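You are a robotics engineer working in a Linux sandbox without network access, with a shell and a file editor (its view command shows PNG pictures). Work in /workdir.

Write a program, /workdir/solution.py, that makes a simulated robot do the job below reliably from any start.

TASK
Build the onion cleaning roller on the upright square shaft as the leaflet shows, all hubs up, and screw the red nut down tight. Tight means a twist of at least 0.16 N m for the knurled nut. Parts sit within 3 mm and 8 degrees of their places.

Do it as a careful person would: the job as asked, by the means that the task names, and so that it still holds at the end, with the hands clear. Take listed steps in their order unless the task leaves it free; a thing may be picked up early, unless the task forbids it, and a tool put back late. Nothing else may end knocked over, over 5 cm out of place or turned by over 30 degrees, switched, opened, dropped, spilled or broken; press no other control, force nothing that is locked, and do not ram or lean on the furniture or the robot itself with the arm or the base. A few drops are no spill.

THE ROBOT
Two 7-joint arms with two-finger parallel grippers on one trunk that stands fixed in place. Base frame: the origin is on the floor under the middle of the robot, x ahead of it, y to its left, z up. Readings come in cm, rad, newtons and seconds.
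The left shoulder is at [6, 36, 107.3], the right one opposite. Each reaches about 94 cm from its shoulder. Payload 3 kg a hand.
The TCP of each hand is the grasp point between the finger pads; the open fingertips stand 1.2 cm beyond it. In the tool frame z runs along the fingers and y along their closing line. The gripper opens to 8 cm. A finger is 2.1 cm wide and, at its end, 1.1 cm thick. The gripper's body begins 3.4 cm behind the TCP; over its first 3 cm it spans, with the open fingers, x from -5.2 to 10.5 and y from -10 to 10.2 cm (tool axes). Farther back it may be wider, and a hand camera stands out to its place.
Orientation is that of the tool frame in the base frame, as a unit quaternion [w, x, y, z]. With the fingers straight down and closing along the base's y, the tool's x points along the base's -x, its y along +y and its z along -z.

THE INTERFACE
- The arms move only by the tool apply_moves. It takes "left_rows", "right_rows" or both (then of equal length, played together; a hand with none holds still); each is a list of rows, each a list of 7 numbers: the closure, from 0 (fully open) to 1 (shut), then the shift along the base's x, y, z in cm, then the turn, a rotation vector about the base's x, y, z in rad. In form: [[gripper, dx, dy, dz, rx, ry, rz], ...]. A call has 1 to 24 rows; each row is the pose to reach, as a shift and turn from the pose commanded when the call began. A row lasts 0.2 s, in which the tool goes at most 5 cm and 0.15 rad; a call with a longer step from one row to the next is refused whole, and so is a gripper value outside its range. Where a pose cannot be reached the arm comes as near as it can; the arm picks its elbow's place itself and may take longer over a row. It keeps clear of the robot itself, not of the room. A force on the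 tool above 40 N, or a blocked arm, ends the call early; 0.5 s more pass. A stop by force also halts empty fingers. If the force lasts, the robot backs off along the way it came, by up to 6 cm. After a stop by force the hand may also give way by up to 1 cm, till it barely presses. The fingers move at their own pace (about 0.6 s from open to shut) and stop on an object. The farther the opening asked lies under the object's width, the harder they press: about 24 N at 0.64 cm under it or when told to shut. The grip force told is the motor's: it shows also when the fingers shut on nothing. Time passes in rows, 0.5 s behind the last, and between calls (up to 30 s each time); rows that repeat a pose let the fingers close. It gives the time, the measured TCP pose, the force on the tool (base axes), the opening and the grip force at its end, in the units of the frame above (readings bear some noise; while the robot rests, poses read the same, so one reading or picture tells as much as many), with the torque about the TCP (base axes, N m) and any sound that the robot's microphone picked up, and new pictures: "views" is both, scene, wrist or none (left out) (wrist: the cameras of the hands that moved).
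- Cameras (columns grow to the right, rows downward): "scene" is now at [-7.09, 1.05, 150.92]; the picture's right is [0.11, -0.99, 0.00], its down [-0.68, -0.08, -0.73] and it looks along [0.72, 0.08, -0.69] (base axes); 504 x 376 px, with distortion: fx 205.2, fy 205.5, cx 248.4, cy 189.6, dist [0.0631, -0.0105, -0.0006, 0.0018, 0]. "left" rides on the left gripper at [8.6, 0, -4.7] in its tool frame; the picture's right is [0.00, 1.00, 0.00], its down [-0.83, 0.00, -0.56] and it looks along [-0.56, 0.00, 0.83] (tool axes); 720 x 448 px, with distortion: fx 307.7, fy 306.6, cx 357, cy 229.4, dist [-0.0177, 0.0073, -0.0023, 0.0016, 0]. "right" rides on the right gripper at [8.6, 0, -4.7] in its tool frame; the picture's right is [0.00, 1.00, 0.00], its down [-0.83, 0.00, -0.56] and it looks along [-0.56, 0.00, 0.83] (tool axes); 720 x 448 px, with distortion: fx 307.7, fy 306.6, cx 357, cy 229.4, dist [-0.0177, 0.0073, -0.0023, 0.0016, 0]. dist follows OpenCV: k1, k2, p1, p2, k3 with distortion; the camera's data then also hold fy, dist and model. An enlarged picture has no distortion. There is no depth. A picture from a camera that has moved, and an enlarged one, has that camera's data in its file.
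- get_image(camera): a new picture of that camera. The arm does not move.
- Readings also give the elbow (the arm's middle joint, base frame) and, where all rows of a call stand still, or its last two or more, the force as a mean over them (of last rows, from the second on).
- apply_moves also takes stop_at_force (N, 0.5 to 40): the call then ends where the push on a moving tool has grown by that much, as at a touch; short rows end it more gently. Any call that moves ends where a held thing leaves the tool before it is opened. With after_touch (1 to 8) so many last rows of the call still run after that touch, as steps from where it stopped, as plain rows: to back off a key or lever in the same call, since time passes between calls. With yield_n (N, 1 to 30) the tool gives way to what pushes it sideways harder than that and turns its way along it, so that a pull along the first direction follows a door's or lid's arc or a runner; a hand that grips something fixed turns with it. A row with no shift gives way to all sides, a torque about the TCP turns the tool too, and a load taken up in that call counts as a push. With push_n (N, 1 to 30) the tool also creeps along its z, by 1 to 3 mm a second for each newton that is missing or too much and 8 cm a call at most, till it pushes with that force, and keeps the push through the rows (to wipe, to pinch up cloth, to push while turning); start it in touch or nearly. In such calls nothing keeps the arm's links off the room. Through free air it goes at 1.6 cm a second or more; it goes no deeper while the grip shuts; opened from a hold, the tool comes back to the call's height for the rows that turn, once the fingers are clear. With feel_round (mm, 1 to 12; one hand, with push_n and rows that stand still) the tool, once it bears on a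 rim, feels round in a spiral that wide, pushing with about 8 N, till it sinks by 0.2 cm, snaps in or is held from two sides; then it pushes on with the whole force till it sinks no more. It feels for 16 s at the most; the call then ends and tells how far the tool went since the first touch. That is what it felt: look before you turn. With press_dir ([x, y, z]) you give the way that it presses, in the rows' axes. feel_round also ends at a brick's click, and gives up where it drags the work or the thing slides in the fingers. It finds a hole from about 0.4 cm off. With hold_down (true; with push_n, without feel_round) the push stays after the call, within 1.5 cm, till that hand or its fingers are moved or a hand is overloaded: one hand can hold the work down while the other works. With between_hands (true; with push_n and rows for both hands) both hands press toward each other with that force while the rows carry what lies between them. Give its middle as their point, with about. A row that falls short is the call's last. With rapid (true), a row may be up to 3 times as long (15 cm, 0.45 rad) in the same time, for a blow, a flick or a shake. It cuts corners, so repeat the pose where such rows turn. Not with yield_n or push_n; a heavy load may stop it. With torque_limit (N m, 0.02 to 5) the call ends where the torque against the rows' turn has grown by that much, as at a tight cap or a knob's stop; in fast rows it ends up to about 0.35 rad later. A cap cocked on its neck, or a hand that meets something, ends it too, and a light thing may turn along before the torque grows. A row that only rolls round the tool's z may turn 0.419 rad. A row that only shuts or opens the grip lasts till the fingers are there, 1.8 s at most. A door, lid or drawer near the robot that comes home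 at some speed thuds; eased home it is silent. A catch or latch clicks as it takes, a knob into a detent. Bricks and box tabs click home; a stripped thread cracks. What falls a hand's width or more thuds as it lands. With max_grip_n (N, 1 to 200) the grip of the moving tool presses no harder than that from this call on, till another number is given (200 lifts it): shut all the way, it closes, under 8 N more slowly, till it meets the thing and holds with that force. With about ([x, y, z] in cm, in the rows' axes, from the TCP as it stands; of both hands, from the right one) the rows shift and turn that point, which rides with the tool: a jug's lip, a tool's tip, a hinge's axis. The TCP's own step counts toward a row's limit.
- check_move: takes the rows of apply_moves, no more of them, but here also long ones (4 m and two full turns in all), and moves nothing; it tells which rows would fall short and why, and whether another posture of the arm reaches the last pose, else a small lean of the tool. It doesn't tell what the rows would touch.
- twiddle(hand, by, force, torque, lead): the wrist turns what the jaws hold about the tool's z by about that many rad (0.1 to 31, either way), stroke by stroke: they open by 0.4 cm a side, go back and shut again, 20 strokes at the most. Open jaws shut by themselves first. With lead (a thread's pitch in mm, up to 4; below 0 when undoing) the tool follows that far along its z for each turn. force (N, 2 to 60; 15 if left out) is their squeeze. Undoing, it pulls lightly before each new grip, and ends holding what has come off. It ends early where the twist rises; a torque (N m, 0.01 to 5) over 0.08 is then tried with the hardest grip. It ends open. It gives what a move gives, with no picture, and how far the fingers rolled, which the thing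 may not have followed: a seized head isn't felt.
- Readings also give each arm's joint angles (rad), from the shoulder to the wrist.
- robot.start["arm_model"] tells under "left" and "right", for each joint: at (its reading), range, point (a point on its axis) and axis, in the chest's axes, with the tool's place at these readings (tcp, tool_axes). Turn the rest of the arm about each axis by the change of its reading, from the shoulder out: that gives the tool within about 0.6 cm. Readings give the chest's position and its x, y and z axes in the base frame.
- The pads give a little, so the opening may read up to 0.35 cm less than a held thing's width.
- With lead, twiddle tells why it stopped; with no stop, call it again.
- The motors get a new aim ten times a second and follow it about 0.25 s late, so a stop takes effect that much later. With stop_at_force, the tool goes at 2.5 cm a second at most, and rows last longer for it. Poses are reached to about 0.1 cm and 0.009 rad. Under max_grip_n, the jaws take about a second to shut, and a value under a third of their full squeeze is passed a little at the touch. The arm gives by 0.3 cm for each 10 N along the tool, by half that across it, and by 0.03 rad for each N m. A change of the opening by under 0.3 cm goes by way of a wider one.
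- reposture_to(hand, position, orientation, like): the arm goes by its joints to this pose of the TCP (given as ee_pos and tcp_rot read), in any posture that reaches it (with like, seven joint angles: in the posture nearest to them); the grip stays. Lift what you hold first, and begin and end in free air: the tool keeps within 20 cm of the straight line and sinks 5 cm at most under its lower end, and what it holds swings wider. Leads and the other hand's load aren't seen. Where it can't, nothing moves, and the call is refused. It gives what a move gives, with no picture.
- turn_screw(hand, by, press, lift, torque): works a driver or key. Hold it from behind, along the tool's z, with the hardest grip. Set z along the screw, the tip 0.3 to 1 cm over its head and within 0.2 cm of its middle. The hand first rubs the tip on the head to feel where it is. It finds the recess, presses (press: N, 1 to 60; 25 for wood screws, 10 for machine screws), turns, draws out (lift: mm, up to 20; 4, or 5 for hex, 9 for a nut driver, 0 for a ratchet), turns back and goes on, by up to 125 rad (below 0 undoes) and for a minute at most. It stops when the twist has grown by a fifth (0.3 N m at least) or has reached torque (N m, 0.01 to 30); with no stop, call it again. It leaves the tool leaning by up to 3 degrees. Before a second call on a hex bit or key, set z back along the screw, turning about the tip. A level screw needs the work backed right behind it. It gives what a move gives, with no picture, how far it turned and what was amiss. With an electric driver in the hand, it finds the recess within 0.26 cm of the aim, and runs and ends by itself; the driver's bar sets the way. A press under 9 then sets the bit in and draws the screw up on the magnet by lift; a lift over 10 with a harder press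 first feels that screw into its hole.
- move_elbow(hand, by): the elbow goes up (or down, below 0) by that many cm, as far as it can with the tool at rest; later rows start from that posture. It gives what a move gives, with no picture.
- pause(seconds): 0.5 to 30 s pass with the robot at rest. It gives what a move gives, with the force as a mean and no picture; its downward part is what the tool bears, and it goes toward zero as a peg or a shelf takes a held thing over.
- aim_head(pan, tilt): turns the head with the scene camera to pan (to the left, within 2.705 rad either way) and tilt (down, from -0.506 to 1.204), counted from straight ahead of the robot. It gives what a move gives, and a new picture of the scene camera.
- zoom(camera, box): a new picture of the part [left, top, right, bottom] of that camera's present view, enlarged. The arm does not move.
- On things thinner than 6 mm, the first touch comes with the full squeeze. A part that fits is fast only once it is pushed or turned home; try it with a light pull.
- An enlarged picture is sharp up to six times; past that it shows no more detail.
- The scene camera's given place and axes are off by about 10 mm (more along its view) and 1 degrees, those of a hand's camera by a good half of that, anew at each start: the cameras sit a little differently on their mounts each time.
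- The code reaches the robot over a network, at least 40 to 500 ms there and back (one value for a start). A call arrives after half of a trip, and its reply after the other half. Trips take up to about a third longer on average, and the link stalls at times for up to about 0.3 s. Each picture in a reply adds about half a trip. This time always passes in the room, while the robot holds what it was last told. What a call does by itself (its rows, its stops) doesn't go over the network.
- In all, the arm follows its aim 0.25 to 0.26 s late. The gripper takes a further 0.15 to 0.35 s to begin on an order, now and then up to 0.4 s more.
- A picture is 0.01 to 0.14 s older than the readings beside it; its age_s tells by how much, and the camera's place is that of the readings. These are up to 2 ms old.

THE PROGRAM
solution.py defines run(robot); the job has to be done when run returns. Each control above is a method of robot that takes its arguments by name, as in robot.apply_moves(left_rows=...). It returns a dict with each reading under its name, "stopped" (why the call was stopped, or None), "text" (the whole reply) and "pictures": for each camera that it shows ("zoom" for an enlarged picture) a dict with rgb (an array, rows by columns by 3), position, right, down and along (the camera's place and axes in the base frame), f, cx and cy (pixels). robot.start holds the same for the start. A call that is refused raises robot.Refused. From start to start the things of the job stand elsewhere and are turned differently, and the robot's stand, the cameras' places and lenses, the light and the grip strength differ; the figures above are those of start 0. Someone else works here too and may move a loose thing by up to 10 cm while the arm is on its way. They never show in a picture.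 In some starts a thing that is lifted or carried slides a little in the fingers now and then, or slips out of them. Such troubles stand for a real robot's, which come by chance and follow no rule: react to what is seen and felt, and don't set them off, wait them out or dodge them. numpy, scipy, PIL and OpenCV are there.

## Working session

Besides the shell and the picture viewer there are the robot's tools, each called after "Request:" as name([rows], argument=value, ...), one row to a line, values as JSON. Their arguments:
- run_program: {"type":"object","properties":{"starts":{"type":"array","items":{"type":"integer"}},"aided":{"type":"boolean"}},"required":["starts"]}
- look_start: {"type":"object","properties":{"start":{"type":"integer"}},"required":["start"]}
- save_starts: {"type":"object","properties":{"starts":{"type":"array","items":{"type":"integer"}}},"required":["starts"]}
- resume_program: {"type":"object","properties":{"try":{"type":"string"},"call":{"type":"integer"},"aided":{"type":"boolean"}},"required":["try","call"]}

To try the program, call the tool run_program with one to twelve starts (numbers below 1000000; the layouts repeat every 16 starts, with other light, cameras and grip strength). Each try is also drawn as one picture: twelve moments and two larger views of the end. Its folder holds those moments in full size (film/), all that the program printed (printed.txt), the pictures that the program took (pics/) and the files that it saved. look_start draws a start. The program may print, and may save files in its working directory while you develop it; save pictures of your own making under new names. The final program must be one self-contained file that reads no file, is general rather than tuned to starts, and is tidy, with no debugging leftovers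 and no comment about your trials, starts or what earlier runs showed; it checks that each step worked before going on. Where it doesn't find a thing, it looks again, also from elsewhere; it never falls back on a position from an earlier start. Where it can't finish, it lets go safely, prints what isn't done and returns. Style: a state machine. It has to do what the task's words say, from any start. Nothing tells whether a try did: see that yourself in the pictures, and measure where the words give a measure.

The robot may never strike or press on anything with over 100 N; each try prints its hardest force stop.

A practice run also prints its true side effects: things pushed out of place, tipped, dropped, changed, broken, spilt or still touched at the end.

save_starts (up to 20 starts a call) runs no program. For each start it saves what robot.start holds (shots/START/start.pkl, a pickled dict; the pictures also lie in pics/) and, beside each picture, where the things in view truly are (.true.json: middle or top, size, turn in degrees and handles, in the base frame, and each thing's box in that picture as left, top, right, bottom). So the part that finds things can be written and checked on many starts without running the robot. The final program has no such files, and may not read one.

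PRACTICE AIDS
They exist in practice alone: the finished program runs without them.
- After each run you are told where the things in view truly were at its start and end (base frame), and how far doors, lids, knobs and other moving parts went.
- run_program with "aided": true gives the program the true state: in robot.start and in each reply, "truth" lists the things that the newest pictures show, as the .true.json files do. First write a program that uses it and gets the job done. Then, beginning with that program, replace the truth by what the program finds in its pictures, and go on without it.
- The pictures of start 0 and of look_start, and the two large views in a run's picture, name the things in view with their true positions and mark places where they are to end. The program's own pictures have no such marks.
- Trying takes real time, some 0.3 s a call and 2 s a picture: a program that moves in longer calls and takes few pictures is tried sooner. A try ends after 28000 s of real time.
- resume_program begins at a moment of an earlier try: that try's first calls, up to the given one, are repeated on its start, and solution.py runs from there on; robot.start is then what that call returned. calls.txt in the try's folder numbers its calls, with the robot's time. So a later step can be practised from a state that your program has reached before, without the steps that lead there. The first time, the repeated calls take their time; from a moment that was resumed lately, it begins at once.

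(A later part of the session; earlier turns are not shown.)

```bash
cd /workdir; cat src/60_job.py
```

```text
# ----------------------------------------------------------------------------- the job

class State(Enum):
    FIND_SHAFT = auto()
    SURVEY = auto()
    APPROACH = auto()
    DRAG = auto()
    TURN_OVER = auto()
    GRIP = auto()
    CARRY = auto()
    SET_DOWN = auto()
    THREAD = auto()
    SET_NUT = auto()
    TIGHTEN = auto()
    CHECK = auto()
    DONE = auto()


# How often a state may be entered during one step of the leaflet; eight times if not listed.
TRIES = {State.FIND_SHAFT: 5, State.APPROACH: 48, State.DRAG: 36, State.GRIP: 12, State.CARRY: 24,
         State.CHECK: 16}


class Stuck(Exception):
    """The job cannot go on."""


class Job:
    """The state machine; each state is the method of its name and returns the next state."""

    def __init__(self, robot):
        self.robot = robot
        self.hands = [Hand(robot, name) for name in HANDS]
        self.hand = None            # the working hand
        self.room = None
        self.views = []             # the pictures in which the shaft is sought
        self.step = 0
        self.tries = Counter()
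        self.part = None            # the part that is being fetched
        self.to_drag = []           # the drags that may bring it within reach
        self.contact = None         # the pose that grips it
        self.tipping = None         # the way on from there, if it is to be turned over
        self.missed = []            # the poses at which this step's grips have failed
        self.taken_from = None      # the part and the pose at which it left the table
        self.held = None            # its place and axes in the tool frame, while it is held
        self.over_shaft = None      # the pose that holds it over the shaft
        self.fitted = False         # whether it was felt to go on the shaft
        self.unseen = False         # whether the last look did not show it there
        self.nut_height = None

    def run(self, state=State.FIND_SHAFT):
        while state is not State.DONE:
            self.tries[state] += 1
            if self.tries[state] > TRIES.get(state, 8):
                raise Stuck(f"{state.name.lower()} did not succeed")
            state = getattr(self, state.name.lower())()

    def give_up(self):
        """Puts down what is held and takes the hand away."""
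        if self.held is not None:
            self.set_down()
        if self.hand is not None:
            self.rest(self.hand)

    @property
    def kind(self):
        return STEPS[self.step]

    @property
    def seat(self):
        """The height at which this step's part belongs."""
        return SEAT + sum(kind.height for kind in STEPS[:self.step])

    @property
    def opening(self):
        return 2 * (self.kind.grip_radius + FINGER_GAP)

    # ------------------------------------------------------------------ moving about

    def other(self, hand):
        return self.hands[1 - HANDS.index(hand.name)]

    def by_distance(self, point):
        return sorted(self.hands, key=lambda hand: np.linalg.norm(hand.arm.shoulder - point))

    def rest_pose(self, hand):
        return np.r_[hand.arm.shoulder[:2] + [38, 0], self.room.table + TRAVEL + 12, 0, 0, 0]

    def rest(self, hand):
        """Takes a hand out of the way; on the way there, its elbow is brought in."""
        if self.is_resting(hand):
            return
        pose = self.rest_pose(hand)
        pose[3] = min(hand.yaws(0.1), key=lambda yaw: abs(wrap(yaw)))
        hand.follow([aloft(hand.pose, self.room.table + TRAVEL), pose + np.r_[11, 0, 0, 0, 0, 0]])
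        if abs(hand.joints[2]) > 0.2:
            hand.unwind()
        hand.follow([pose])

    def is_resting(self, hand):
        return np.linalg.norm((hand.pose - self.rest_pose(hand))[:3]) < 2

    def rehearse(self, hand, costs, board_gap=0.8):
        idle = self.rest_pose(self.other(hand))[:3] + 10 * UP
        return Rehearsal(hand, self.room, idle, costs, board_gap)

    def reach(self, poses, costs):
        """Takes the empty hand to the best of these poses; tells whether it got there."""
        way = self.rehearse(self.hand, costs).travel(poses, finger_balls(OPENING)).best()
        return way is not None and self.hand.follow(way)

    def use(self, hand):
        """Makes this the working hand, with the other at rest and its camera calibrated."""
        if hand is not self.hand:
            self.rest(self.other(hand))
            self.hand = hand
        if hand.shaft is None:
            self.calibrate_camera()
        self.room.foot, self.room.yaw = hand.shaft

    # ------------------------------------------------------------------ looking

    def calibrate_camera(self):
        """Looks at the base plate's screws from the poses that tell most about the camera's mount."""
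        hand, room, sightings = self.hand, self.room, []
        random, count = np.random.default_rng(0), 600
        middle, known = room.on_shaft(SCREW_TOP), np.eye(9)
        hand.aim_fingers(OPENING)
        for _ in range(30):
            bold = min(len(sightings) + 2, 4) / 4
            poses = viewpoints(middle, random.choice(hand.yaws(0.1), count),
                               random.uniform(-0.55, 0.55, (count, 3)) * [bold, bold, 0],
                               random.uniform((-0.6, -0.45, 1), (0.6, 0.1, 1), (count, 3)),
                               random.uniform(30, 46, count))
            eyes = poses[:, :3] + tool_axes(poses) @ CAMERA_PLACE - middle
            poses = poses[(poses[:, 2] > room.table + TRAVEL + 4 * (len(sightings) < 3))
                          & (np.hypot(eyes[:, 0], eyes[:, 1]) < 0.6 * bold * eyes[:, 2])]
            screws = middle + CORNERS * SCREW_HALF
            doubt = np.trace(np.linalg.inv(known + information(poses, screws)), axis1=1, axis2=2)
            if not self.reach(poses, 8 * np.log(doubt)):
                continue
            view = hand.look_close(middle, 20 if len(sightings) < 3 else 18)
            found = find_screws(view, middle)
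            if len(found) < 3:
                continue
            sightings = sightings[-7:] + [(view, found)]
            mount, centre, yaw, misfit = calibrate(sightings, middle)
            if np.any(np.abs(mount) > MOUNT_PLAY):      # something else was taken for a screw
                sightings.clear()
                continue
            hand.mount, middle = mount, centre
            known = known + information(hand.measured[None], screws)[0]
            if len(sightings) >= 6 and misfit < 0.5:
                hand.shaft = middle - UP * SCREW_TOP, yaw
                return
        raise Stuck(f"the {hand.name} camera could not measure the shaft's base plate")

    def look_down_at(self, point, height):
        """A picture of the table round a point, from as straight above as the arm allows."""
        hand = self.hand
        hand.aim_fingers(OPENING)
        yaws, leans, aims = combinations(hand.yaws(0.3), (0.0, 0.3, 0.6), (-0.35, 0.0))
        poses = viewpoints(point, yaws, turn_z(yaws)[:, :, 1] * leans[:, None],
                           np.c_[0 * aims, aims, 1 + 0 * aims], height)
        self.reach(poses, 4 * np.abs(leans - aims - 0.6) - aims)
        return hand.look()

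    def relist(self, part, view):
        """Lists anew what a near picture shows round a part; gives the part if it is still there."""
        room = self.room
        seen = find_parts(view, room, part.place, 9, self.hand.opening)
        room.parts = distinct(seen, [other for other in room.parts if other is not part])
        return next((other for other in seen
                     if other.kind is part.kind and np.linalg.norm(other.place - part.place) < 2.2), None)

    def inspect(self, part, view):
        """The part as measured in a near picture, or None where it has gone."""
        room, found = self.room, self.relist(part, view)
        measured = found or Part(part.kind, part.place)
        if measure_loose(view, room, measured, view.fingers(self.hand.opening)) and found is None:
            room.parts = distinct([measured], room.parts)   # a sheen has hidden its colour
            return measured
        return found

    def measure_held(self):
        """Measures where the part sits in the fingers; it may have slid down or swung."""
        hand, kind, (place, axes) = self.hand, self.kind, self.held
        view = hand.look_close(hand.measured[:3] + tool_axes(hand.measured) @ (place + axes[:, 2]), 8)
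        tcp, tool = view.tool()
        pose = tcp + tool @ place - 0.25 * UP, tool @ axes
        for spread in ((0.6, 0.1, 0.7, 0.01, 0.2, 0.3), (0.9, 0.1, 0.9, 0.01, 0.6, 0.5)):
            place, axes, score = fit_part(view, kind, *pose, spread, tool, view.fingers(hand.opening))
            if score > 0.35:
                break
        self.held = (place - tcp) @ tool, tool.T @ axes

    def find_on_shaft(self):
        """The part as it is seen in its seat or on top of the shaft, or None."""
        hand, room, kind = self.hand, self.room, self.kind
        view = hand.look_close(room.on_shaft(self.seat + kind.height), 12)
        hidden = view.fingers(hand.opening)
        place, axes, _ = fit_part(view, kind, room.on_shaft(self.seat + 0.2), turn_z(room.yaw),
                                  (0.06, 0.06, 0.9, 0, 0, 0.03), hidden=hidden)
        seated = colour_share(view, room, kind, place) > (0.35 if self.fitted else 0.6)
        if seated and (self.fitted or self.seat > SQUARE_TOP - 2):
            return Part(kind, place, axes=axes)
        view = hand.look_close(room.on_shaft(STUD_TOP), 12)
        hidden = view.fingers(hand.opening)
        top, turned, score = fit_part(view, kind, room.on_shaft(SQUARE_TOP - 0.2), np.eye(3),
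                                      (0.6, 0.6, 1.4, 0.55, 0.55, np.pi / 4), hidden=hidden)
        if score > 0.42 and colour_share(view, room, kind, top) > 0.4:
            return Part(kind, top, axes=turned)
        return Part(kind, place, axes=axes) if seated else None

    # ------------------------------------------------------------------ choosing ways

    def choose(self, parts):
        """The first of these parts that a hand can grip, as (part, hand, way), or None."""
        for part in parts:
            for hand in self.by_distance(part.place):
                way = self.plan_turning(hand, part) if part.hub_down else self.plan_grip(hand, part)
                if way is not None:
                    return part, hand, way
        return None

    def plan_grip(self, hand, part, on_shaft=False):
        """A way to a grip on the part from which the hand can go on to thread it, or None."""
        yaws, leans = combinations(hand.yaws(0.15), LEANS)
        poses, fingers = grip_poses(part, yaws, leans), finger_balls(self.opening)
        costs = 3 * leans + sum(20 * (apart(poses, missed) < 4) for missed in self.missed)
        rehearsal = self.rehearse(hand, costs).travel(backed_off(poses, HOVER), fingers)
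        rehearsal.go(poses, fingers, part, on_shaft)
        for way, joints in islice(rehearsal.ranked(), 10):
            if on_shaft or self.can_thread(hand, joints, way[-1], part):
                return way
        return None

    def can_thread(self, hand, joints, contact, part):
        """Whether the hand, having gripped the part at contact, can take it to the shaft."""
        lifted = hand.imagined(backed_off(contact, HOVER / 2), joints)
        square = part.kind.square and part.axes is not None
        return self.plan_placing(lifted, as_held(part, contact), square=square, part=part) is not None

    def plan_turning(self, hand, part):
        """A way that grips a hub-down part by its rim and holds it, tipped, over a free spot; or None."""
        room, grips = self.room, rim_poses(part, hand.yaws(np.pi / 4))
        deep, wide = combinations((-10, -5, 0, 5, 10), np.arange(-25, 26, 5))
        spots = room.middle + np.c_[deep, wide, 0 * deep] @ room.axes.T
        merits = self.ease(part, spots) + 3 * np.minimum(room.room_round(spots, part), 5)
        grip, spot, yaws = combinations(np.arange(len(grips)), np.argsort(-merits)[:8], hand.yaws(0.45))
        in_hand = np.r_[finger_balls(OPENING), part_balls(part.kind, *as_held(part, grips[0]))]
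        hover = backed_off(grips[grip], HOVER)
        ends = np.c_[spots[spot] + UP * TIP_HEIGHT, yaws, 0 * yaws, np.full(len(yaws), TIP_LEAN)]
        rehearsal = self.rehearse(hand, -0.3 * merits[spot]).travel(hover, in_hand, part)
        rehearsal.go(grips[grip], in_hand, part).go(hover, in_hand, part)
        return rehearsal.travel(ends, in_hand, part).best()

    def ease(self, part, places):
        """How good these places are for a part: near an arm, and clear of what hems it in."""
        room = self.room
        reach = np.min([np.linalg.norm(places - hand.arm.shoulder, axis=1) for hand in self.hands], 0)
        ease = (np.minimum((room.board[:3] - places) @ room.back, 12)
                + np.minimum(np.linalg.norm(places - room.foot, axis=1), 20) - np.maximum(reach - 84, 0))
        if part.kind is not self.kind:      # it only lies in the way
            ease += np.minimum(np.linalg.norm(places - self.part.place, axis=1), 24)
        return ease

    def plan_drag(self, hand, part, roll, board_gap):
        """A way to draw a part to where it can be gripped, or else to an easier place; or None."""
        room, start, axes, next_best = self.room, part.place, part.axes, None
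        angles, distances = combinations(np.arange(18) * np.pi / 9, (8, 5))
        shifts = turn_z(angles) @ room.back * distances[:, None]
        gains = self.ease(part, start + shifts) - self.ease(part, start[None])
        for gain, shift in sorted(zip(gains, shifts), key=lambda pair: -pair[0]):
            if not room.can_slide(part, shift):
                continue
            part.place, part.axes = np.r_[(start + shift)[:2], room.table], part.tilt.T @ axes
            frees = self.choose([part]) is not None if part.kind is self.kind else gain > 1
            part.place, part.axes = start, axes
            if frees or (gain > 1 and next_best is None):
                way = self.plan_stroke(hand, part, shift, roll, board_gap)
                if way is not None and frees:
                    return way
                next_best = next_best or way
        return next_best

    def plan_stroke(self, hand, part, shift, roll, board_gap):
        """A way that sets a fingertip on the part and draws it by this shift, or None."""
        fingers, points = finger_balls(OPENING), drag_points(part, shift)
        leans = np.linspace(0.15, 0.3, 4) if roll else np.linspace(0.2, 1.2, 11)    # keep the palm up
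        yaws, leans, sides = combinations(hand.yaws(0.1), leans, (-1, 1))
        poses = np.concatenate([touch_poses(point, yaws, roll, leans, sides) for point in points])
        ends = poses + np.r_[shift, 0, 0, 0]
        rehearsal = self.rehearse(hand, poses[:, 5], board_gap).travel(raised(ends, 1.5), fingers, part)
        for pose in (raised(poses, 1.5), poses, ends):
< truncated lines 296-311 >
..., (0, -1.5), (0, -2.2)
        self.to_drag = ([(part, hand, roll, 0.1) for roll in (0, ROLL) for hand in hands]
                        + [(other, self.by_distance(other.place)[0], 0, 0.3) for other in near[:2]]
                        + [(part, hand, roll, gap) for roll, gap in tighter for hand in hands])
        return State.DRAG if self.to_drag else State.SURVEY

    def plan_placing(self, hand, held, spot=None, square=False, part=None):
        """A way that holds the part upright over the shaft, or a spot on the table, and lowers it.

        With square, its bore is lined up with the shaft; part is given while it lies on the table.
        """
        (place, axes), on_shaft = held, spot is None
        target = self.room.on_shaft(STUD_TOP + 2) if on_shaft else spot + 3 * UP
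        now = tool_axes(hand.pose) @ axes
        first, count = (self.room.yaw, 4) if square else (np.arctan2(now[1, 0], now[0, 0]), 16)
        tools = turn_z(first + np.arange(count) * 2 * np.pi / count) @ axes.T
        poses = pose_of(target - tools @ place, tools, hand.pose[3])
        poses = np.concatenate([poses + [0, 0, 0, turns * 2 * np.pi, 0, 0] for turns in (-1, 0, 1)])
        poses = poses[np.abs(poses[:, 3] - hand.yaws(0.1).mean()) < 3.7]
        in_hand = np.r_[finger_balls(2 * self.kind.grip_radius), part_balls(self.kind, place, axes)]
        rehearsal = self.rehearse(hand, -2.0 * (apart(poses, hand.pose) < 3))
        rehearsal.travel(poses, in_hand, part)
        return rehearsal.go(raised(poses, -6.5 if on_shaft else -3), in_hand, None, on_shaft).best()

    # ------------------------------------------------------------------ holding

    def holds(self):
        return abs(self.hand.opening - 2 * self.kind.grip_radius + 0.13) < 0.3

    def let_go(self):
        self.hand.set_fingers(self.opening)
        self.held = None

    def held_height(self):
        """The height of the held part's underside over the table."""
        pose = self.hand.measured
        return pose[2] + tool_axes(pose)[2] @ self.held[0] - self.room.table

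    def lower_to(self, height, stride, force, give_way=False):
        """Lowers the held part, from where the hand was pushed to if it is to give way.

        Tells whether it got there untouched.
        """
        goal = raised(self.hand.pose, height - self.held_height())
        if give_way:
            goal[:2] = self.hand.measured[:2]
        return self.hand.follow([goal], stride, stop_at_force=force)

    # ------------------------------------------------------------------ the states

    def find_shaft(self):
        """Finds the base plate and the leaflet in the first pictures, or by looking round."""
        attempt = self.tries[State.FIND_SHAFT]
        if attempt == 1:
            pictures = list(self.robot.start["pictures"].values())
        else:
            pan = (0.0, 0.7, -0.7, 0.0)[attempt - 2]
            pictures = [self.robot.aim_head(pan=pan, tilt=0.8)["pictures"]["scene"]]
            for hand in self.hands:
                hand.follow([np.r_[hand.arm.shoulder[:2] + [42, 0], hand.pose[2], pan, 0, 0.1 * attempt]])
                pictures.append(hand.look().picture)
        self.views = self.views[-3:] + [View(picture) for picture in pictures]
        plate = find_plate(self.views)
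        board = None if plate is None else find_board(self.views, plate - UP * PLATE_TOP)
        if board is None:
            return State.FIND_SHAFT
        self.room = Room(plate - UP * PLATE_TOP, board)
        self.use(self.by_distance(plate)[0])
        return State.SURVEY

    def survey(self):
        """Lists the loose parts; each new survey looks from other places."""
        room, seen, views = self.room, [], []
        deep, wide = ((0, 21), (-10, 27), (10, 29))[(self.tries[State.SURVEY] - 1) % 3]
        spots = room.middle + deep * room.back + np.outer((-wide, 0, wide), np.cross(room.back, UP))
        for spot in sorted(spots, key=lambda spot: self.by_distance(spot)[0] is not self.hand):
            self.use(self.by_distance(spot)[0])
            views.append(self.look_down_at(spot, 42))
            seen += find_parts(views[-1], room, spot, 27, self.hand.opening)
        room.parts = distinct(seen)
        room.board = find_board(views, room.foot, room.board)
        return State.APPROACH

    def approach(self):
        """Chooses a part and a way to it, goes over it and measures it."""
        if abs(self.hand.joints[2]) > 0.8:      # the elbow has swung far out
            self.rest(self.hand)
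        parts = sorted((part for part in self.room.parts if part.kind is self.kind),
                       key=lambda part: np.linalg.norm(part.place - self.room.foot))
        if len(parts) < (1 if self.tries[State.SURVEY] else STEPS[self.step:].count(self.kind)):
            return State.SURVEY
        # The growing stack would shut the nearest part in, so the others wait till dragging fails.
        choice = self.choose(parts if self.tries[State.DRAG] > 3 else parts[:1])
        if choice is None:
            if self.is_resting(self.hand):
                return self.list_drags(parts[0])
            self.rest(self.hand)    # more may be in reach from there
            return State.APPROACH
        part, hand, way = choice
        calibrated = hand.shaft is not None
        self.use(hand)
        hand.aim_fingers(OPENING if part.hub_down else self.opening)
        if not (calibrated and hand.follow(way[:3])):
            return State.APPROACH
        self.part = self.inspect(part, hand.look())
        if self.part is None or not self.part.lies_like(part):
            return State.APPROACH
        self.contact, self.tipping = way[3] + np.r_[self.part.place - part.place, 0, 0, 0], way[4:]
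        if part.hub_down:
            return State.TURN_OVER
        return State.GRIP if self.can_thread(hand, hand.joints, self.contact, self.part) else State.APPROACH

    def drag(self):
        """Presses a fingertip on a part that is out of reach or in the way, and draws it along."""
        part, hand, roll, board_gap = self.to_drag.pop(0)
        self.use(hand)
        part = self.inspect(part, self.look_down_at(part.place, 34))
        if part is None:
            return State.APPROACH
        way = self.plan_drag(hand, part, roll, board_gap)
        if way is None:
            return State.DRAG if self.to_drag else State.SURVEY
        near, above, touch, end = way[2:]
        if (hand.follow(way[:2]) and hand.follow([near], 0.5, stop_at_force=6)
                and hand.follow([above], 0.5, stop_at_force=6)):
            for _ in range(3):      # a first touch may be the hand's, and not the fingertip's
                if hand.follow([raised(touch, 0.3)], stride=0.2, stop_at_force=3):
                    break
            rows = [hand.pose] * 8 + leg(hand.pose, hand.pose + end - touch, 0.55, 1)
            hand.play(rows, push_n=4, press_dir=[0, 0, -1])     # presses first, then draws
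            hand.reset()
            part.place = np.r_[part.place[:2] + (hand.pose - touch)[:2], self.room.table]
        hand.follow([aloft(near, hand.pose[2]), way[1]], stride=2.0)
        self.inspect(part, self.look_down_at(part.place, 34))
        return State.APPROACH

    def turn_over(self):
        """Grips a hub-down part by its rim, tips it past upright and lets it fall on its flat side."""
        hand, part = self.hand, self.part
        if (hand.follow([self.contact], stride=0.4, stop_at_force=6) and hand.set_fingers(0)
                and hand.opening > 5 and hand.follow(self.tipping[:-1], stride=2.5)):
            hand.follow(self.tipping[-1:], stride=0.5, stop_at_force=6)
            part.place, part.axes = np.r_[hand.pose[:2], self.room.table], None
        hand.set_fingers(OPENING)
        hand.follow([raised(hand.pose, HOVER)], stride=1.0, stop_at_force=8)
        self.relist(part, self.look_down_at(part.place, 34))
        return State.APPROACH

    def grip(self):
        hand, part = self.hand, self.part
        down = (hand.follow([backed_off(self.contact, 2.4)])
                and hand.follow([self.contact], stride=0.4, stop_at_force=6))
        if not (down and hand.set_fingers(0) and self.holds()):
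            self.let_go()
            hand.follow([backed_off(self.contact, HOVER)])
            self.missed.append(self.contact)
            if part not in self.room.parts:
                return State.CHECK
            return State.APPROACH if len(self.missed) % 3 else self.list_drags(part)
        self.held = as_held(part, hand.measured)
        if part in self.room.parts:     # else it hangs on the shaft, and has to go straight up
            self.room.parts.remove(part)
            self.taken_from = part, self.contact
            hand.follow([backed_off(self.contact, HOVER / 2)])
        else:
            hand.follow([raised(self.contact, HOVER)], stride=1.0)
        return State.CARRY

    def carry(self):
        """Takes the part over the shaft and lines it up, as it is seen to sit in the fingers."""
        hand = self.hand
        if not self.holds():
            self.let_go()
            return State.CHECK
        way = self.plan_placing(hand, self.held, square=self.kind.square)
        if way is None:
            return State.SET_DOWN
        if hand.follow(way[:-1]) and self.holds():
            self.measure_held()
            way = self.plan_placing(hand, self.held, square=self.kind.square)
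            if way is not None and apart(way[-2], hand.pose) < 0.9:
                self.over_shaft = way[-2]
                return State.SET_NUT if self.kind is NUT else State.THREAD
        return State.CARRY

    def set_down(self):
        """Puts the part back where it was taken from, to be gripped anew."""
        hand, height, (part, contact) = self.hand, self.room.table + TRAVEL, self.taken_from
        way = (self.plan_placing(hand, self.held, part.place)
               or [aloft(hand.pose, height), aloft(contact, height), raised(contact, 3), contact])
        hand.follow(way[:2])
        hand.follow([way[2]], stride=0.5, stop_at_force=8)
        hand.follow([way[3]], stride=0.3, stop_at_force=4)
        self.let_go()
        hand.follow([raised(hand.pose, 3), way[1]])
        part.axes = None
        self.room.parts.append(part)
        return self.list_drags(part) if contact[5] > 0.2 else State.APPROACH

    def thread(self):
        """Lowers the part on the shaft as far as the hand's palm allows, and lets it slide home."""
        hand, (place, axes) = self.hand, self.held
        palm = (PALM + place[2] - 0.6) / -axes[2, 2]
        release = max(self.seat + 0.1, STUD_TOP - palm, SQUARE_TOP - self.kind.height - 1.2)
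        deep_enough = max(release + 0.3, SQUARE_TOP - 0.9)
        if hand.follow([raised(self.over_shaft, -1.0)]) and self.lower_to(SQUARE_TOP + 0.8, 0.5, 6):
            for touches in range(4):    # at each touch the shaft's taper draws the hand to the middle
                if (self.lower_to(release, 0.25, 8, touches > 0) or self.held_height() < deep_enough
                        or not self.holds()):
                    break
        if self.holds() and self.held_height() > deep_enough:
            hand.follow([self.over_shaft], stride=1.0)
            return State.CARRY
        self.fitted = self.holds()
        self.let_go()
        return State.CHECK

    def set_nut(self):
        """Sets the nut on the stud and feels that the stud is in its bore."""
        hand, on_stud = self.hand, STUD_TOP - 0.45
        if hand.follow([raised(self.over_shaft, -1.0)]):
            self.lower_to(self.seat, 0.12, 3)
        if self.holds() and on_stud < self.held_height() < STUD_TOP + 0.5:
            hand.play([hand.pose] * 5, push_n=6, press_dir=[0, 0, -1], feel_round=4)
            hand.reset()
            if "sank and bears" in hand.stopped:    # this is surer than the height as it was seen
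                on_stud = STUD_TOP - 0.15
        if not self.holds():
            return State.CARRY
        if self.held_height() > on_stud:
            hand.follow([self.over_shaft], stride=1.0)
            return State.CARRY
        self.nut_height, self.held = min(self.held_height(), STUD_TOP - 0.7), None
        return State.TIGHTEN

    def tighten(self):
        """Turns the nut down, stroke by stroke, till the twist rises to what is asked."""
        hand, room = self.hand, self.room
        upright = np.r_[room.on_shaft(self.nut_height + 1.65), hand.pose[3], 0, 0]
        askew = np.abs((upright - hand.pose) * [1, 1, 0.3, 5, 5, 5]).max() > 0.2
        if askew or hand.opening > self.opening - 0.5:
            self.let_go()
            hand.follow([aloft(hand.pose, upright[2] + 2), raised(upright, 2)])
            hand.follow([upright], stride=0.4, stop_at_force=6)
        for _ in range(5):
            hand.read(self.robot.twiddle(hand=hand.name, by=31, force=SQUEEZE, torque=TWIST,
                                         lead=THREAD_PITCH_MM))
            hand.reset()
            if hand.stopped:
                break
        self.fitted = "torque asked for" in hand.stopped
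        self.let_go()
        return State.CHECK

    def check(self):
        """Looks whether the part lies in its seat; only then does the next step begin."""
        hand, room, kind = self.hand, self.room, self.kind
        height = room.table + TRAVEL + 1
        hand.follow([aloft(hand.pose, height)])
        if apart(hand.pose, np.r_[room.foot[:2], height, hand.pose[3], 0, 0]) > 3 or self.unseen:
            yaws = hand.yaws(0.3)
            self.reach(np.array([np.r_[room.foot[:2], height, yaw, 0, 0] for yaw in yaws]),
                       3 * np.abs(np.abs(yaws - hand.pose[3]) - 1.2 * self.unseen))
        part = self.find_on_shaft()
        self.unseen = part is None and (self.fitted or not self.unseen)
        if part is None:
            return State.CHECK if self.unseen else State.SURVEY
        above = part.place[2] - room.table - self.seat
        if kind is NUT and not (self.fitted and above < 0.4):
            self.nut_height = self.seat + above
            return State.TIGHTEN
        if above > 0.7:
            way = self.plan_grip(hand, part, on_shaft=True)
            hand.aim_fingers(self.opening)
            if way is None or not hand.follow(way[:3]):
                return State.CHECK
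            self.part, self.contact, self.fitted = part, way[3], False
            return State.GRIP
        self.step, self.fitted, self.missed = self.step + 1, False, []
        self.tries.clear()
        room.stack, room.stack_radius = self.seat, max(room.stack_radius, kind.radius)
        if self.step < len(STEPS):
            return State.APPROACH
        self.rest(hand)
        return State.DONE


def run(robot):
    job = Job(robot)
    try:
        job.run()
    except (Stuck, robot.Refused) as reason:
        print(f"Not done: {reason}. Still to fit: {', '.join(kind.name for kind in STEPS[job.step:])}.")
        with suppress(robot.Refused):
            job.give_up()
```

```bash
cd /workdir; cp solution.py dev/solution_debug_040.py; cp -r src dev/src_040; cp dev/solution_final_036.py solution.py; ls runs | tail -30; cat dev/lg.sh; cat dev/debug.py; cat dev/t61.py
```

```text
037_start210
037_start211
037_start222
037_start223
037_start224
037_start225
037_start226
037_start227
037_start233
037_start238
038_start222
038_start238
039_start238
039_start254
039_start270
039_start286
039_start302
039_start318
040_start248
040_start255
040_start264
040_start270
040_start271
040_start318
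040_start334
040_start350
040_start366
040_start382
040_start398
040_start414
#!/bin/sh
# lg.sh RUN FROM TO [moves]
awk -v a=$2 -v b=$3 '$1>=a && $1<=b' /workdir/runs/$1/log.txt | { if [ -n "$4" ]; then sed 's/ e \[[^]]*\]//; s/ q \[[^]]*\]//'; else grep -v "  move\|screws\|calibrate\|reposture"; fi; } | tr -s ' ' | sed 's/array//g' | cut -c1-${W:-170}


# ---- DEBUG ----
import pickle as _pk, time as _time, traceback as _tb
np.set_printoptions(legacy="1.25", precision=2, suppress=True, linewidth=200)
_LOG = []; _TXT = open('log.txt', 'w'); _N = [0]; _T = [0.0]; _JOB = [None]; _TRUTH = [None]
def _say(*a):
    print('%4d %6.1f' % (_N[0], _T[0]), *a, file=_TXT); _TXT.flush()
def _pack(view):
    p = dict(view.picture); p['png'] = cv2.imencode('.jpg', np.asarray(p.pop('rgb'), np.uint8), [1, 96])[1]; return p
_CMD = {}
def _meas(h, r):
    w, x, y, z = r[h + '_tcp_rot']; return np.array(r[h + '_ee_pos']), Rotation.from_quat([x, y, z, w]).as_matrix()
def _err(h, rows, r):
    p, R = _CMD[h]; m, M = _meas(h, r); row = np.array(rows[-1])
    if r['stopped'] and 'measured one' in r['stopped']: _CMD[h] = m, M
    elif r['stopped'] and "row's line" in r['stopped']:
        d = row[1:4] / np.linalg.norm(row[1:4]); _CMD[h] = p + d * ((m - p) @ d), R
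    else: _CMD[h] = p + row[1:4], turn(row[4:]) @ R
    p, R = _CMD[h]
    return np.r_[m - p, np.degrees(rotation_vector(M @ R.T))]
class _Spy:
    def __init__(s, robot):
        for h in HANDS: _CMD[h] = _meas(h, robot.start)
        s.r = robot; s.start = robot.start; s.Refused = robot.Refused
    def __getattr__(s, name):
        def call(**kw):
            r = getattr(s.r, name)(**kw); _N[0] += 1; _T[0] = r.get('t', _T[0]) or _T[0]
            if r.get('truth'): _TRUTH[0] = r['truth']
            if name == 'apply_moves':
                h = 'left' if 'left_rows' in kw else 'right'
                _say('   move', h, len(kw[h + '_rows']), {k: v for k, v in kw.items() if 'rows' not in k}, r[h + '_ee_pos'], 'e', _err(h, kw[h + '_rows'], r), 'F', r[h + '_wrist_force'], 'w', r[h + '_gripper_width'], 'q', np.array(r[h + '_joint angles']), r['stopped'] or '', r.get('heard') or '')
            elif name not in ('zoom', 'get_image'):
                for h in HANDS:
                    if kw.get('hand') == h: _CMD[h] = _meas(h, r)
                _say('  ', name, kw, r['stopped'], ' | '.join(l for l in r['text'].split('\n') if not l.startswith(('left', 'right', 'chest', 'head', 'truth')))[:300])
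            return r
        return call
def _wrap(name):
    f = globals()[name]
    def g(*a, **k):
        t = _time.process_time(); r = f(*a, **k); job = _JOB[0]; dt = round(_time.process_time() - t, 1)
        e = dict(f=name, n=_N[0], step=job.step, state=job._state, truth=_TRUTH[0])
        if job.hand: e.update(hand=job.hand.name, mount=job.hand.mount.copy(), opening=job.hand.opening, foot=job.room.foot, yaw=job.room.yaw, board=job.room.board, stack=job.room.stack, stack_radius=job.room.stack_radius)
        if name == 'fit_part':
            e.update(pic=_pack(a[0]), kind=a[1].name, args=a[2:6], out=r); _LOG.append(e)
            _say('  fit', a[1].name, 'place', r[0], 'moved', r[0] - a[2], 'turn', np.degrees(rotation_vector(r[1] @ a[3].T)), 'score %.2f' % r[2], dt)
        elif name == 'find_parts':
            e.update(pic=_pack(a[0]), args=a[2:], out=[(p.kind.name, p.place, p.score) for p in r]); _LOG.append(e)
            _say('  parts', [(p.kind.name.split()[0], *p.place[:2].round(1).tolist(), round(float(p.score), 2)) for p in r], dt)
        elif name == 'colour_share':
            _say('  colour', r)
        elif name == 'find_screws':
            e.update(pic=_pack(a[0]), args=a[1:], out=r); _LOG.append(e); _say('  screws', len(r))
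        else: _say(' ', name, r, dt)
        return r
    globals()[name] = g
for _n in ('colour_share', 'fit_part', 'find_parts', 'find_screws', 'calibrate', 'find_board', 'find_plate'): _wrap(_n)
_CK = {}; _STOP = [99]
def _snap(job, name):
    r = job.room
    return _pk.dumps(dict(state=name, step=job.step, hand=job.hand.name, held=job.held,
        hands=[{k: v for k, v in h.__dict__.items() if k in ('mount', 'shaft', 'closure', 'pose')} for h in job.hands],
        room={k: v for k, v in r.__dict__.items() if k != 'parts'}, parts=[(p.kind.name, p.place, p.score) for p in r.parts],
        extra={k: v for k, v in job.__dict__.items() if isinstance(v, np.ndarray)}))
def _state(name):
    f = getattr(Job, name)
    def g(self, *a):
        if name in ('approach', 'survey', 'carry', 'set_nut', 'tighten', 'check', 'thread', 'grip'): _CK[_N[0]] = _snap(self, name)
        if self.step >= _STOP[0]: raise SystemExit
        _JOB[0] = self; self._state = name; _say(name.upper(), self.step, STEPS[min(self.step, 15)].name); return f(self, *a)
    setattr(Job, name, g)
for _s in State:
    if hasattr(Job, _s.name.lower()): _state(_s.name.lower())
_best = Rehearsal.best
def _b(self):
    r = _best(self); _say('   plan', len(self.alive), '/', len(self.costs), r and (round(self.least[self.alive[np.argmin((self.costs - self.least)[self.alive])]], 2), r[-1])); return r
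Rehearsal.best = _b
_run = run
def run(robot):
    t = _time.time()
    if 'arm_model' in robot.start:
        _pk.dump({**robot.start, 'pictures': {c: {**{k: v for k, v in p.items() if k != 'rgb'}, 'shape': p['rgb'].shape} for c, p in robot.start['pictures'].items()}}, open('first.pkl', 'wb'))
    try: _run(_Spy(robot))
    except SystemExit: pass
    except Exception: _tb.print_exc(); _say(_tb.format_exc())
    finally:
        _pk.dump(_LOG, open('log.pkl', 'wb')); _pk.dump(_CK, open('ck.pkl', 'wb')); print('calls', _N[0], 'sim', _T[0], 'real', round(_time.time() - t), 'cpu', round(_time.process_time()))
from common import *
class R: pass
def load(run,n):
    d='/workdir/runs/'+run
    ck=pickle.loads(pickle.load(open(d+'/ck.pkl','rb'))[n]); st=pickle.load(open(d+'/first.pkl','rb'))
    r=R(); r.start=st; job=Job(r); job.step=ck['step']
    for h,dd in zip(job.hands,ck['hands']): h.__dict__.update(dd)
    job.hand=job.hands[HANDS.index(ck['hand'])]
    job.room=Room(ck['room']['foot'],ck['room']['board']); job.room.__dict__.update(ck['room'])
    job.room.parts=[Part(KN[k],p,s) for k,p,s in ck['parts']]
    return job
if __name__=='__main__':
    job=load('038_start238',190); room=job.room; hand=job.hand
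    print(room.board,room.foot,[(p.kind.name,p.place[:2]) for p in room.parts])
    part=[p for p in room.parts if p.kind is YELLOW][0]; part.axes=turn_z(np.radians(1.1)); part.place=np.r_[92.8,-43.6,74.02]; job.part=part
    hand.pose=np.array([89.33,-40.62,99.32,2.42,0,.6]); hand.joints=hand.imagined(hand.pose,np.array([-0.08,0.81,0.11,1.19,-0.68,0.77,-2.03])).joints
    fingers=finger_balls(OPENING)
    shift=np.r_[0,8,0.]
    yaws,leans,rolls,sides=combinations(hand.yaws(0.1),np.linspace(-.2,.9,12),np.linspace(.45,1.05,7),(-1,1))
    def tp(point):
        out=[]
        for sg in (1,):
            tools=turn_z(yaws)@turn(np.outer(leans,[0,1,0]))@turn(np.outer(-rolls*sides,[1,0,0]))@DOWN
            tip=np.c_[0.15-FINGER_HALF+0*sides,sides*(OPENING/2+.55),FINGERTIP+0*sides]
            out.append(pose_of(point-np.einsum('nij,nj->ni',tools,tip),tools,yaws))
        return np.concatenate(out)
    for k,point in enumerate(drag_points(part,shift)):
        poses=tp(point); print('point',point, 'tcp above point', np.percentile(poses[:,2]-point[2],[0,50,100]))
        J=np.tile(hand.joints,(len(poses),1)); ends=poses+np.r_[shift,0,0,0]; prev=np.tile(hand.pose,(len(poses),1))
        for tgt in (aloft(prev,104.5),aloft(ends,104.5),raised(ends,1.5),poses):
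            for st in leg(prev,tgt,5,.3): J=hand.arm.toward(hand.arm.toward(J,st),st)
            prev=tgt
        c,r=hand.arm.balls(J,fingers); b=(room.board_distance(c)-r); sl=hand.arm.slack(J,poses)
        tab=(c[...,2]-room.table-r)[:,len(fingers):].min(1)
        cl=(room.clutter_distance(c,part)-r).min(1)
        for name,extra in (("c",cl>.25),):
          for roll in np.unique(rolls):
            ok=(sl>0)&(tab>.6)&extra&(rolls==roll)
            if ok.any():
                i=np.flatnonzero(ok)[np.argmax(b.min(1)[ok])]
                print(' ',name,'roll %.2f n %d best gap %.2f ball %d'%(roll,ok.sum(),b[i].min(),b[i].argmin()-len(fingers)),'yaw %.2f lean %.2f side %d'%(yaws[i],leans[i],sides[i]),'slack %.2f tab %.1f cl %.1f'%(sl[i],tab[i],cl[i]),J[i])
```

```bash
cd /workdir; sed -n 285,318p src/60_job.py; ls runs/040_start270 | head; grep -n "DRAG" runs/040_start270/printed.txt | head -30
```

```text
        return next_best

    def plan_stroke(self, hand, part, shift, roll, board_gap):
        """A way that sets a fingertip on the part and draws it by this shift, or None."""
        fingers, points = finger_balls(OPENING), drag_points(part, shift)
        leans = np.linspace(0.15, 0.3, 4) if roll else np.linspace(0.2, 1.2, 11)    # keep the palm up
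        yaws, leans, sides = combinations(hand.yaws(0.1), leans, (-1, 1))
        poses = np.concatenate([touch_poses(point, yaws, roll, leans, sides) for point in points])
        ends = poses + np.r_[shift, 0, 0, 0]
        rehearsal = self.rehearse(hand, poses[:, 5], board_gap).travel(raised(ends, 1.5), fingers, part)
        for pose in (raised(poses, 1.5), poses, ends):
            rehearsal.go(pose, fingers, part)
        return rehearsal.best()

    def list_drags(self, part):
        """Lists the drags that may free a part, each as (part, hand, roll, gap to the leaflet).

        The part itself comes first, then its nearest neighbours, then a tighter way to the part.
        """
        def distance(other):
            return np.linalg.norm(other.place - part.place)

        hands = [hand for hand in self.by_distance(part.place)
                 if np.linalg.norm(hand.arm.shoulder - part.place) < 99]
        near = sorted((other for other in self.room.parts if 0 < distance(other) < 20), key=distance)
        self.part = part
        tighter = (ROLL, -0.6), (0, -0.6), (0, -1.5), (0, -2.2)
        self.to_drag = ([(part, hand, roll, 0.1) for roll in (0, ROLL) for hand in hands]
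                        + [(other, self.by_distance(other.place)[0], 0, 0.3) for other in near[:2]]
                        + [(part, hand, roll, gap) for roll, gap in tighter for hand in hands])
        return State.DRAG if self.to_drag else State.SURVEY

    def plan_placing(self, hand, held, spot=None, square=False, part=None):
        """A way that holds the part upright over the shaft, or a spot on the table, and lowers it.
calls.txt
ck.pkl
film
film.png
first.pkl
log.pkl
log.txt
pics
printed.txt
solution.py
```

```bash
cd /workdir; grep -n "DRAG\|SURVEY" runs/040_start270/log.txt | head -30; W=230 dev/lg.sh 040_start270 165 205 m | grep -v "plan 0 /" | head -90
```

```text
32:  16   51.3 SURVEY 0 ball bearing
153:  85  226.5 DRAG 4 yellow star
193: 101  320.6 DRAG 4 yellow star
342: 181  561.1 DRAG 8 yellow star
352: 184  569.5 DRAG 8 yellow star
373: 195  640.5 SURVEY 8 yellow star
390: 205  678.9 DRAG 8 yellow star
406: 208  687.0 DRAG 8 yellow star
421: 210  719.0 DRAG 8 yellow star
435: 211  719.0 DRAG 8 yellow star
449: 212  719.0 DRAG 8 yellow star
463: 213  719.0 DRAG 8 yellow star
477: 214  719.0 SURVEY 8 yellow star
489: 220  884.0 SURVEY 8 yellow star
504: 228  912.9 DRAG 8 yellow star
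520: 231  920.6 DRAG 8 yellow star
534: 232  920.6 DRAG 8 yellow star
548: 233  920.6 DRAG 8 yellow star
562: 234  920.6 DRAG 8 yellow star
576: 235  920.6 DRAG 8 yellow star
590: 236  920.6 SURVEY 8 yellow star
606: 245 1122.5 DRAG 8 yellow star
622: 248 1130.4 DRAG 8 yellow star
636: 249 1130.4 DRAG 8 yellow star
650: 250 1130.4 DRAG 8 yellow star
664: 251 1130.4 DRAG 8 yellow star
678: 252 1130.4 DRAG 8 yellow star
692: 253 1130.4 SURVEY 8 yellow star
704: 259 1318.4 SURVEY 8 yellow star
719: 267 1347.3 DRAG 8 yellow star
 165 525.9 move right 17 {} [40.97, -8.53, 82.33] F [0.1, -0.1, 0.1] w 4.32 
 166 525.9 parts [('white', 40.8, -8.2, 0.91)] 0.2
 166 525.9 fit white spacer place [40.77 -8.34 74. ] moved [-0. -0.14 0. ] turn [0. 0. 0.] score 0.78 0.9
 166 525.9 plan 14 / 19 (1.05, ([ 64.07, -17.43, 95.8 , -0.97, 0. , 0. ]))
 166 525.9 GRIP 7 white spacer
 167 529.4 move right 5 {} [40.82, -8.34, 77.78] F [-0.4, -0.1, 0.5] w 4.32 
 168 531.6 move right 7 {'stop_at_force': 6} [40.82, -8.29, 75.41] F [0.1, 0.7, -0.3] w 4.32 
 169 533.6 move right 1 {} [40.82, -8.29, 75.42] F [0.2, -0.6, -0.2] w 2.79 
 170 535.2 move right 4 {} [41.09, -8.34, 78.97] F [-0.3, 0.2, 0.6] w 2.79 
 170 535.2 CARRY 7 white spacer
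 170 535.2 plan 14 / 19 (1.05, ([ 64.07, -17.44, 95.82, -0.97, -0. , -0. ]))
 171 540.2 move right 20 {} [63.97, -17.24, 102.35] F [0.7, 0.0, 0.3] w 2.79 
 172 540.2 fit white spacer place [ 64.19 -17.43 100.74] moved [ 0.17 -0.21 0.04] turn [-1.47 -1.05 -0. ] score 0.48 0.8
 172 540.2 plan 14 / 19 (0.83, ([ 63.93, -17.27, 96.04, -0.97, -0. , 0.03]))
 172 540.2 THREAD 7 white spacer
 173 543.1 move right 4 {} [63.9, -17.12, 101.57] F [0.2, -0.1, -0.4] w 2.79 
 174 545.2 move right 6 {'stop_at_force': 6} [63.93, -17.3, 99.37] F [0.7, -0.6, -0.2] w 2.79 
 175 548.8 move right 14 {'stop_at_force': 8} [63.98, -17.36, 96.26] F [2.6, -3.2, 2.0] w 2.79 
 176 550.1 move right 1 {} [63.88, -17.25, 96.14] F [-0.7, 0.2, -0.4] w 4.4 
 176 550.1 CHECK 7 white spacer
 177 552.1 move right 6 {} [63.95, -17.35, 105.43] F [-0.7, -0.7, 0.5] w 4.4 
 178 552.1 fit white spacer place [ 64.06 -17.37 86.59] moved [-0. 0.06 -0.11] turn [0. 0. 0.] score 0.61 0.9
 178 552.1 colour 1.0
 178 552.1 APPROACH 8 yellow star
 179 557.6 move right 11 {} [54.78, -36.05, 116.27] F [-0.1, 0.8, -0.7] w 4.4 
 180 559.1 reposture_to {'hand': 'right', 'position': [54.963750000000005, -36.00625, 116.38616233926284], 'orientation': [-0.000249971543264127, -0.015078531662424958, 0.9998862812325873, -2.0064662713366032e-08], 'like': [0.0, -
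 181 561.1 move right 6 {} [43.89, -36.22, 116.35] F [-0.3, 0.3, -0.1] w 4.4 
 181 561.1 APPROACH 8 yellow star
 181 561.1 DRAG 8 yellow star
 181 561.1 plan 17 / 150 (1.5, ([ 89.34, -40.6 , 99.31, 2.43, 0. , 0.6 ]))
 182 567.0 move right 20 {} [83.52, -40.0, 106.03] F [0.1, -0.6, -0.5] w 8.0 
 183 569.5 move right 9 {} [89.29, -40.58, 99.31] F [-0.5, 0.4, -0.4] w 8.0 
 184 569.5 parts [('yellow', 92.9, -43.6, 0.93)] 0.3
 184 569.5 fit yellow star place [ 92.9 -43.52 74. ] moved [-0.02 0.05 0. ] turn [0. 0. 1.16] score 0.82 2.3
 184 569.5 DRAG 8 yellow star
 184 569.5 plan 12 / 150 (1.5, ([ 89.34, -40.6 , 99.31, 2.43, 0. , 0.6 ]))
 185 569.5 parts [('yellow', 92.9, -43.6, 0.93)] 0.3
 185 569.5 fit yellow star place [ 92.91 -43.52 74. ] moved [-0.02 0.05 0. ] turn [0. 0. 1.18] score 0.82 1.8
 185 569.5 plan 2 / 1752 (0.24, ([ 91.18, -34.74, 78.93, 3.63, 0.72, 0.3 ]))
 186 608.1 move right 19 {} [91.22, -34.59, 104.4] F [0.7, -0.3, 0.6] w 8.0 
 187 613.0 move right 20 {'stop_at_force': 6} [91.17, -34.59, 94.42] F [-0.2, -1.1, 0.3] w 8.0 
 188 617.8 move right 20 {'stop_at_force': 6} [91.22, -34.71, 84.4] F [-0.5, 0.1, 0.5] w 8.0 
 189 620.4 move right 9 {'stop_at_force': 6} [91.18, -34.77, 80.43] F [-0.3, -0.2, 0.1] w 8.0 
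 190 624.6 move right 17 {'stop_at_force': 6} [93.87, -42.17, 80.41] F [-0.3, -0.6, 0.2] w 8.0 
 191 626.8 move right 7 {'stop_at_force': 3} [93.92, -42.28, 79.2] F [-0.4, 0.4, -0.3] w 8.0 
 192 632.2 move right 23 {'push_n': 4, 'press_dir': [0, 0, -1]} [91.17, -34.76, 78.82] F [-0.4, -1.1, 3.1] w 8.0 
 193 636.5 move right 17 {} [91.2, -34.63, 104.4] F [0.0, 0.9, -0.8] w 8.0 
 193 636.5 plan 14 / 150 (1.5, ([ 85.66, -35.5 , 99.31, 3.03, 0. , 0.6 ]))
 194 640.5 move right 15 {} [85.63, -35.56, 99.33] F [0.4, 0.7, -0.1] w 8.0 
 195 640.5 parts [] 0.3
 195 640.5 fit yellow star place [ 89.27 -36.92 74. ] moved [-0.89 -0.9 0. ] turn [ 0. 0. 43.49] score 0.06 2.2
 195 640.5 fit yellow star place [ 88.97 -37.37 74.55] moved [-1.19 -1.35 -0.06] turn [-13.79 1.22 -55.98] score 0.09 2.3
 195 640.5 fit yellow star place [ 89.26 -36.92 75.8 ] moved [-0.9 -0.9 0. ] turn [ 0. 0. 37.91] score 0.07 2.1
 195 640.5 fit yellow star place [ 89.06 -37.1 76.99] moved [-1.1 -1.08 0.59] turn [ -8.69 5.49 -14.11] score 0.10 1.9
 195 640.5 APPROACH 8 yellow star
 195 640.5 SURVEY 8 yellow star
 195 640.5 plan 24 / 150 (1.5, ([ 80.54, -24.9 , 107.31, 3.02, 0. , 0.6 ]))
 196 652.9 move right 10 {} [80.58, -24.88, 107.41] F [1.0, 1.0, 0.0] w 8.0 
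 197 652.9 parts [('yellow', 91.3, -51.7, 0.92), ('blue', 92.0, -25.1, 0.92)] 1.6
 197 652.9 plan 87 / 150 (1.5, ([ 59.55, -24.9 , 107.31, 3.02, 0. , 0.6 ]))
 198 657.9 move right 9 {} [59.53, -25.01, 107.36] F [-0.5, -0.3, 1.7] w 8.0 
 199 657.9 parts [('end', 44.4, -27.1, 1.92), ('ball', 44.1, -17.8, 1.2), ('white', 37.4, -17.6, 0.92)] 2.0
 199 657.9 plan 104 / 150 (1.5, ([ 40.68, -21.56, 107.31, 2.12, -0. , 0.6 ]))
 200 663.5 move right 10 {} [40.71, -21.75, 107.31] F [0.3, -0.2, -0.2] w 8.0 
 201 663.5 parts [('end', 44.3, -27.1, 1.48), ('ball', 44.1, -17.8, 1.14), ('drive', 34.0, -38.4, 1.0), ('knurled', 36.0, -25.6, 1.0), ('white', 37.5, -17.6, 0.92), ('white', 31.9, -10.8, 0.91)] 2.1
 201 663.5 find_board [ 66.5 -37.25 74. 4.63] 1.5
 201 663.5 APPROACH 8 yellow star
 202 673.3 move right 20 {} [54.36, -35.36, 115.84] F [-0.4, -0.4, -1.0] w 8.0 
 203 674.9 move right 4 {} [54.94, -36.01, 116.29] F [0.0, -0.3, 0.5] w 8.0 
 204 676.9 reposture_to {'hand': 'right', 'position': [54.98375, -36.00125, 116.38866233926284], 'orientation': [0.00025006716742103263, -0.011658760260991692, 0.9999319952845825, -0.0001248270087313754], 'like': [0.0, -0.2, 0.0, 
 205 678.9 move right 6 {} [44.06, -35.79, 116.21] F [-0.5, -0.1, -0.9] w 8.0 
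 205 678.9 APPROACH 8 yellow star
 205 678.9 DRAG 8 yellow star
 205 678.9 plan 10 / 150 (1.5, ([ 85.11, -46.37, 101.02, 2.43, 0. , 0.3 ]))
```

```bash
cd /workdir; sed -n 183,196p runs/040_start270/calls.txt | cut -c1-160; cat > solution.py <<'P'
def run(robot):
    for cam in ("right", "scene"):
        r = robot.get_image(camera=cam)
        for t in r.get("truth") or []:
            if "star" in str(t) or "leaflet" in str(t):
                print(cam, t)
P
```

```text
183 569.5 s apply_moves
184 570.0 s get_image
185 596.6 s get_image
186 608.1 s apply_moves
187 613.0 s apply_moves
188 617.8 s apply_moves
189 620.4 s apply_moves
190 624.6 s apply_moves
191 626.8 s apply_moves
192 632.2 s apply_moves
193 636.5 s apply_moves
194 640.5 s apply_moves
195 640.9 s get_image
196 652.9 s apply_moves
```

Request:
resume_program(try="040_start270", call=190, aided=true)

```text
start 270: the program ran to its end; ended at 614 s after 2 calls; force stops 0; side effects: none; picture: runs/041_start270/film.png
truly, at the start (base frame, cm): ball bearing middle [62.8, -30.9, 74.6], turned -138.0 degrees; end flange middle [54.2, -25.4, 74.6], turned -162.0 degrees; blue star middle [77.7, -13.8, 74.9], turned -171.0 degrees; white spacer middle [54.5, -15.1, 74.5], turned 172.0 degrees; yellow star middle [90.2, -11.4, 74.9], turned -164.0 degrees; white spacer middle [48.1, -10.7, 74.5], turned 163.0 degrees; blue star middle [91.9, -25.3, 74.9], turned -162.0 degrees; white spacer middle [40.9, -8.5, 74.5], turned -168.0 degrees; yellow star middle [92.8, -43.6, 74.9], turned -179.0 degrees; white spacer middle [31.8, -10.9, 74.5], turned 169.0 degrees; blue star middle [80.9, -28.7, 74.9], turned 180.0 degrees; end flange middle [44.2, -27.2, 74.6], turned -161.0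 degrees; ball bearing middle [44.0, -17.8, 74.6], turned -173.0 degrees; white spacer middle [37.4, -17.7, 74.5], turned 169.0 degrees; drive pulley middle [33.9, -38.4, 74.8], turned 167.0 degrees; knurled nut middle [36.0, -25.7, 74.8], turned -6.0 degrees
truly, at the end (base frame, cm): ball bearing middle [64.0, -17.5, 77.0], turned -75.0 degrees; end flange middle [54.2, -25.4, 74.6], turned -162.0 degrees; blue star middle [64.0, -17.5, 78.5], turned 180.0 degrees; white spacer middle [64.0, -17.5, 79.9], turned 173.0 degrees; yellow star middle [64.0, -17.5, 81.4], turned 180.0 degrees; white spacer middle [48.1, -10.7, 74.5], turned 163.0 degrees; blue star middle [91.9, -25.3, 74.9], turned -162.0 degrees; white spacer middle [40.9, -8.5, 74.5], turned -168.0 degrees; yellow star middle [91.2, -52.0, 74.9], turned -178.0 degrees; white spacer middle [31.8, -10.9, 74.5], turned 169.0 degrees; blue star middle [80.9, -28.7, 74.9], turned 180.0 degrees; end flange middle [44.2, -27.2, 74.6], turned -161.0 degrees; ball bearing middle [44.0, -17.8, 74.6], turned -173.0 degrees; white spacer middle [37.4, -17.7, 74.5], turned 169.0 degrees; drive pulley middle [33.9, -38.4, 74.8], turned 167.0 degrees; knurled nut middle [36.0, -25.7, 74.8], turned -6.0 degrees
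right {'name': 'blue star', 'centre': [64.0, -17.5, 78.5], 'size': [8.2, 8.2, 1.8], 'yaw': 180.0, 'tilt': 0, 'foot_top_z': [77.6, 79.4]}
right {'name': 'yellow star', 'centre': [64.0, -17.5, 81.4], 'size': [8.2, 8.2, 1.8], 'yaw': 180.0, 'tilt': 0, 'foot_top_z': [80.5, 82.3]}
right {'name': 'blue star', 'centre': [91.9, -25.3, 74.9], 'size': [8.2, 8.2, 1.8], 'yaw': -162.0, 'tilt': 0, 'foot_top_z': [74.0, 75.8]}
right {'name': 'yellow star', 'centre': [91.2, -52.0, 74.9], 'size': [8.2, 8.2, 1.8], 'yaw': -178.0, 'tilt': 0, 'foot_top_z': [74.0, 75.8]}
right {'name': 'blue star', 'centre': [80.9, -28.7, 74.9], 'size': [8.2, 8.2, 1.8], 'yaw': 180.0, 'tilt': 0, 'foot_top_z': [74.0, 75.8]}
scene {'name': 'blue star', 'centre': [64.0, -17.5, 78.5], 'size': [8.2, 8.2, 1.8], 'yaw': 180.0, 'tilt': 0, 'foot_top_z': [77.6, 79.4]}
scene {'name': 'yellow star', 'centre': [64.0, -17.5, 81.4], 'size': [8.2, 8.2, 1.8], 'yaw': 180.0, 'tilt': 0, 'foot_top_z': [80.5, 82.3]}
scene {'name': 'blue star', 'centre': [91.9, -25.3, 74.9], 'size': [8.2, 8.2, 1.8], 'yaw': -162.0, 'tilt': 0, 'foot_top_z': [74.0, 75.8]}
scene {'name': 'yellow star', 'centre': [91.2, -52.0, 74.9], 'size': [8.2, 8.2, 1.8], 'yaw': -178.0, 'tilt': 0, 'foot_top_z': [74.0, 75.8]}
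scene {'name': 'blue star', 'centre': [80.9, -28.7, 74.9], 'size': [8.2, 8.2, 1.8], 'yaw': 180.0, 'tilt': 0, 'foot_top_z': [74.0, 75.8]}
```

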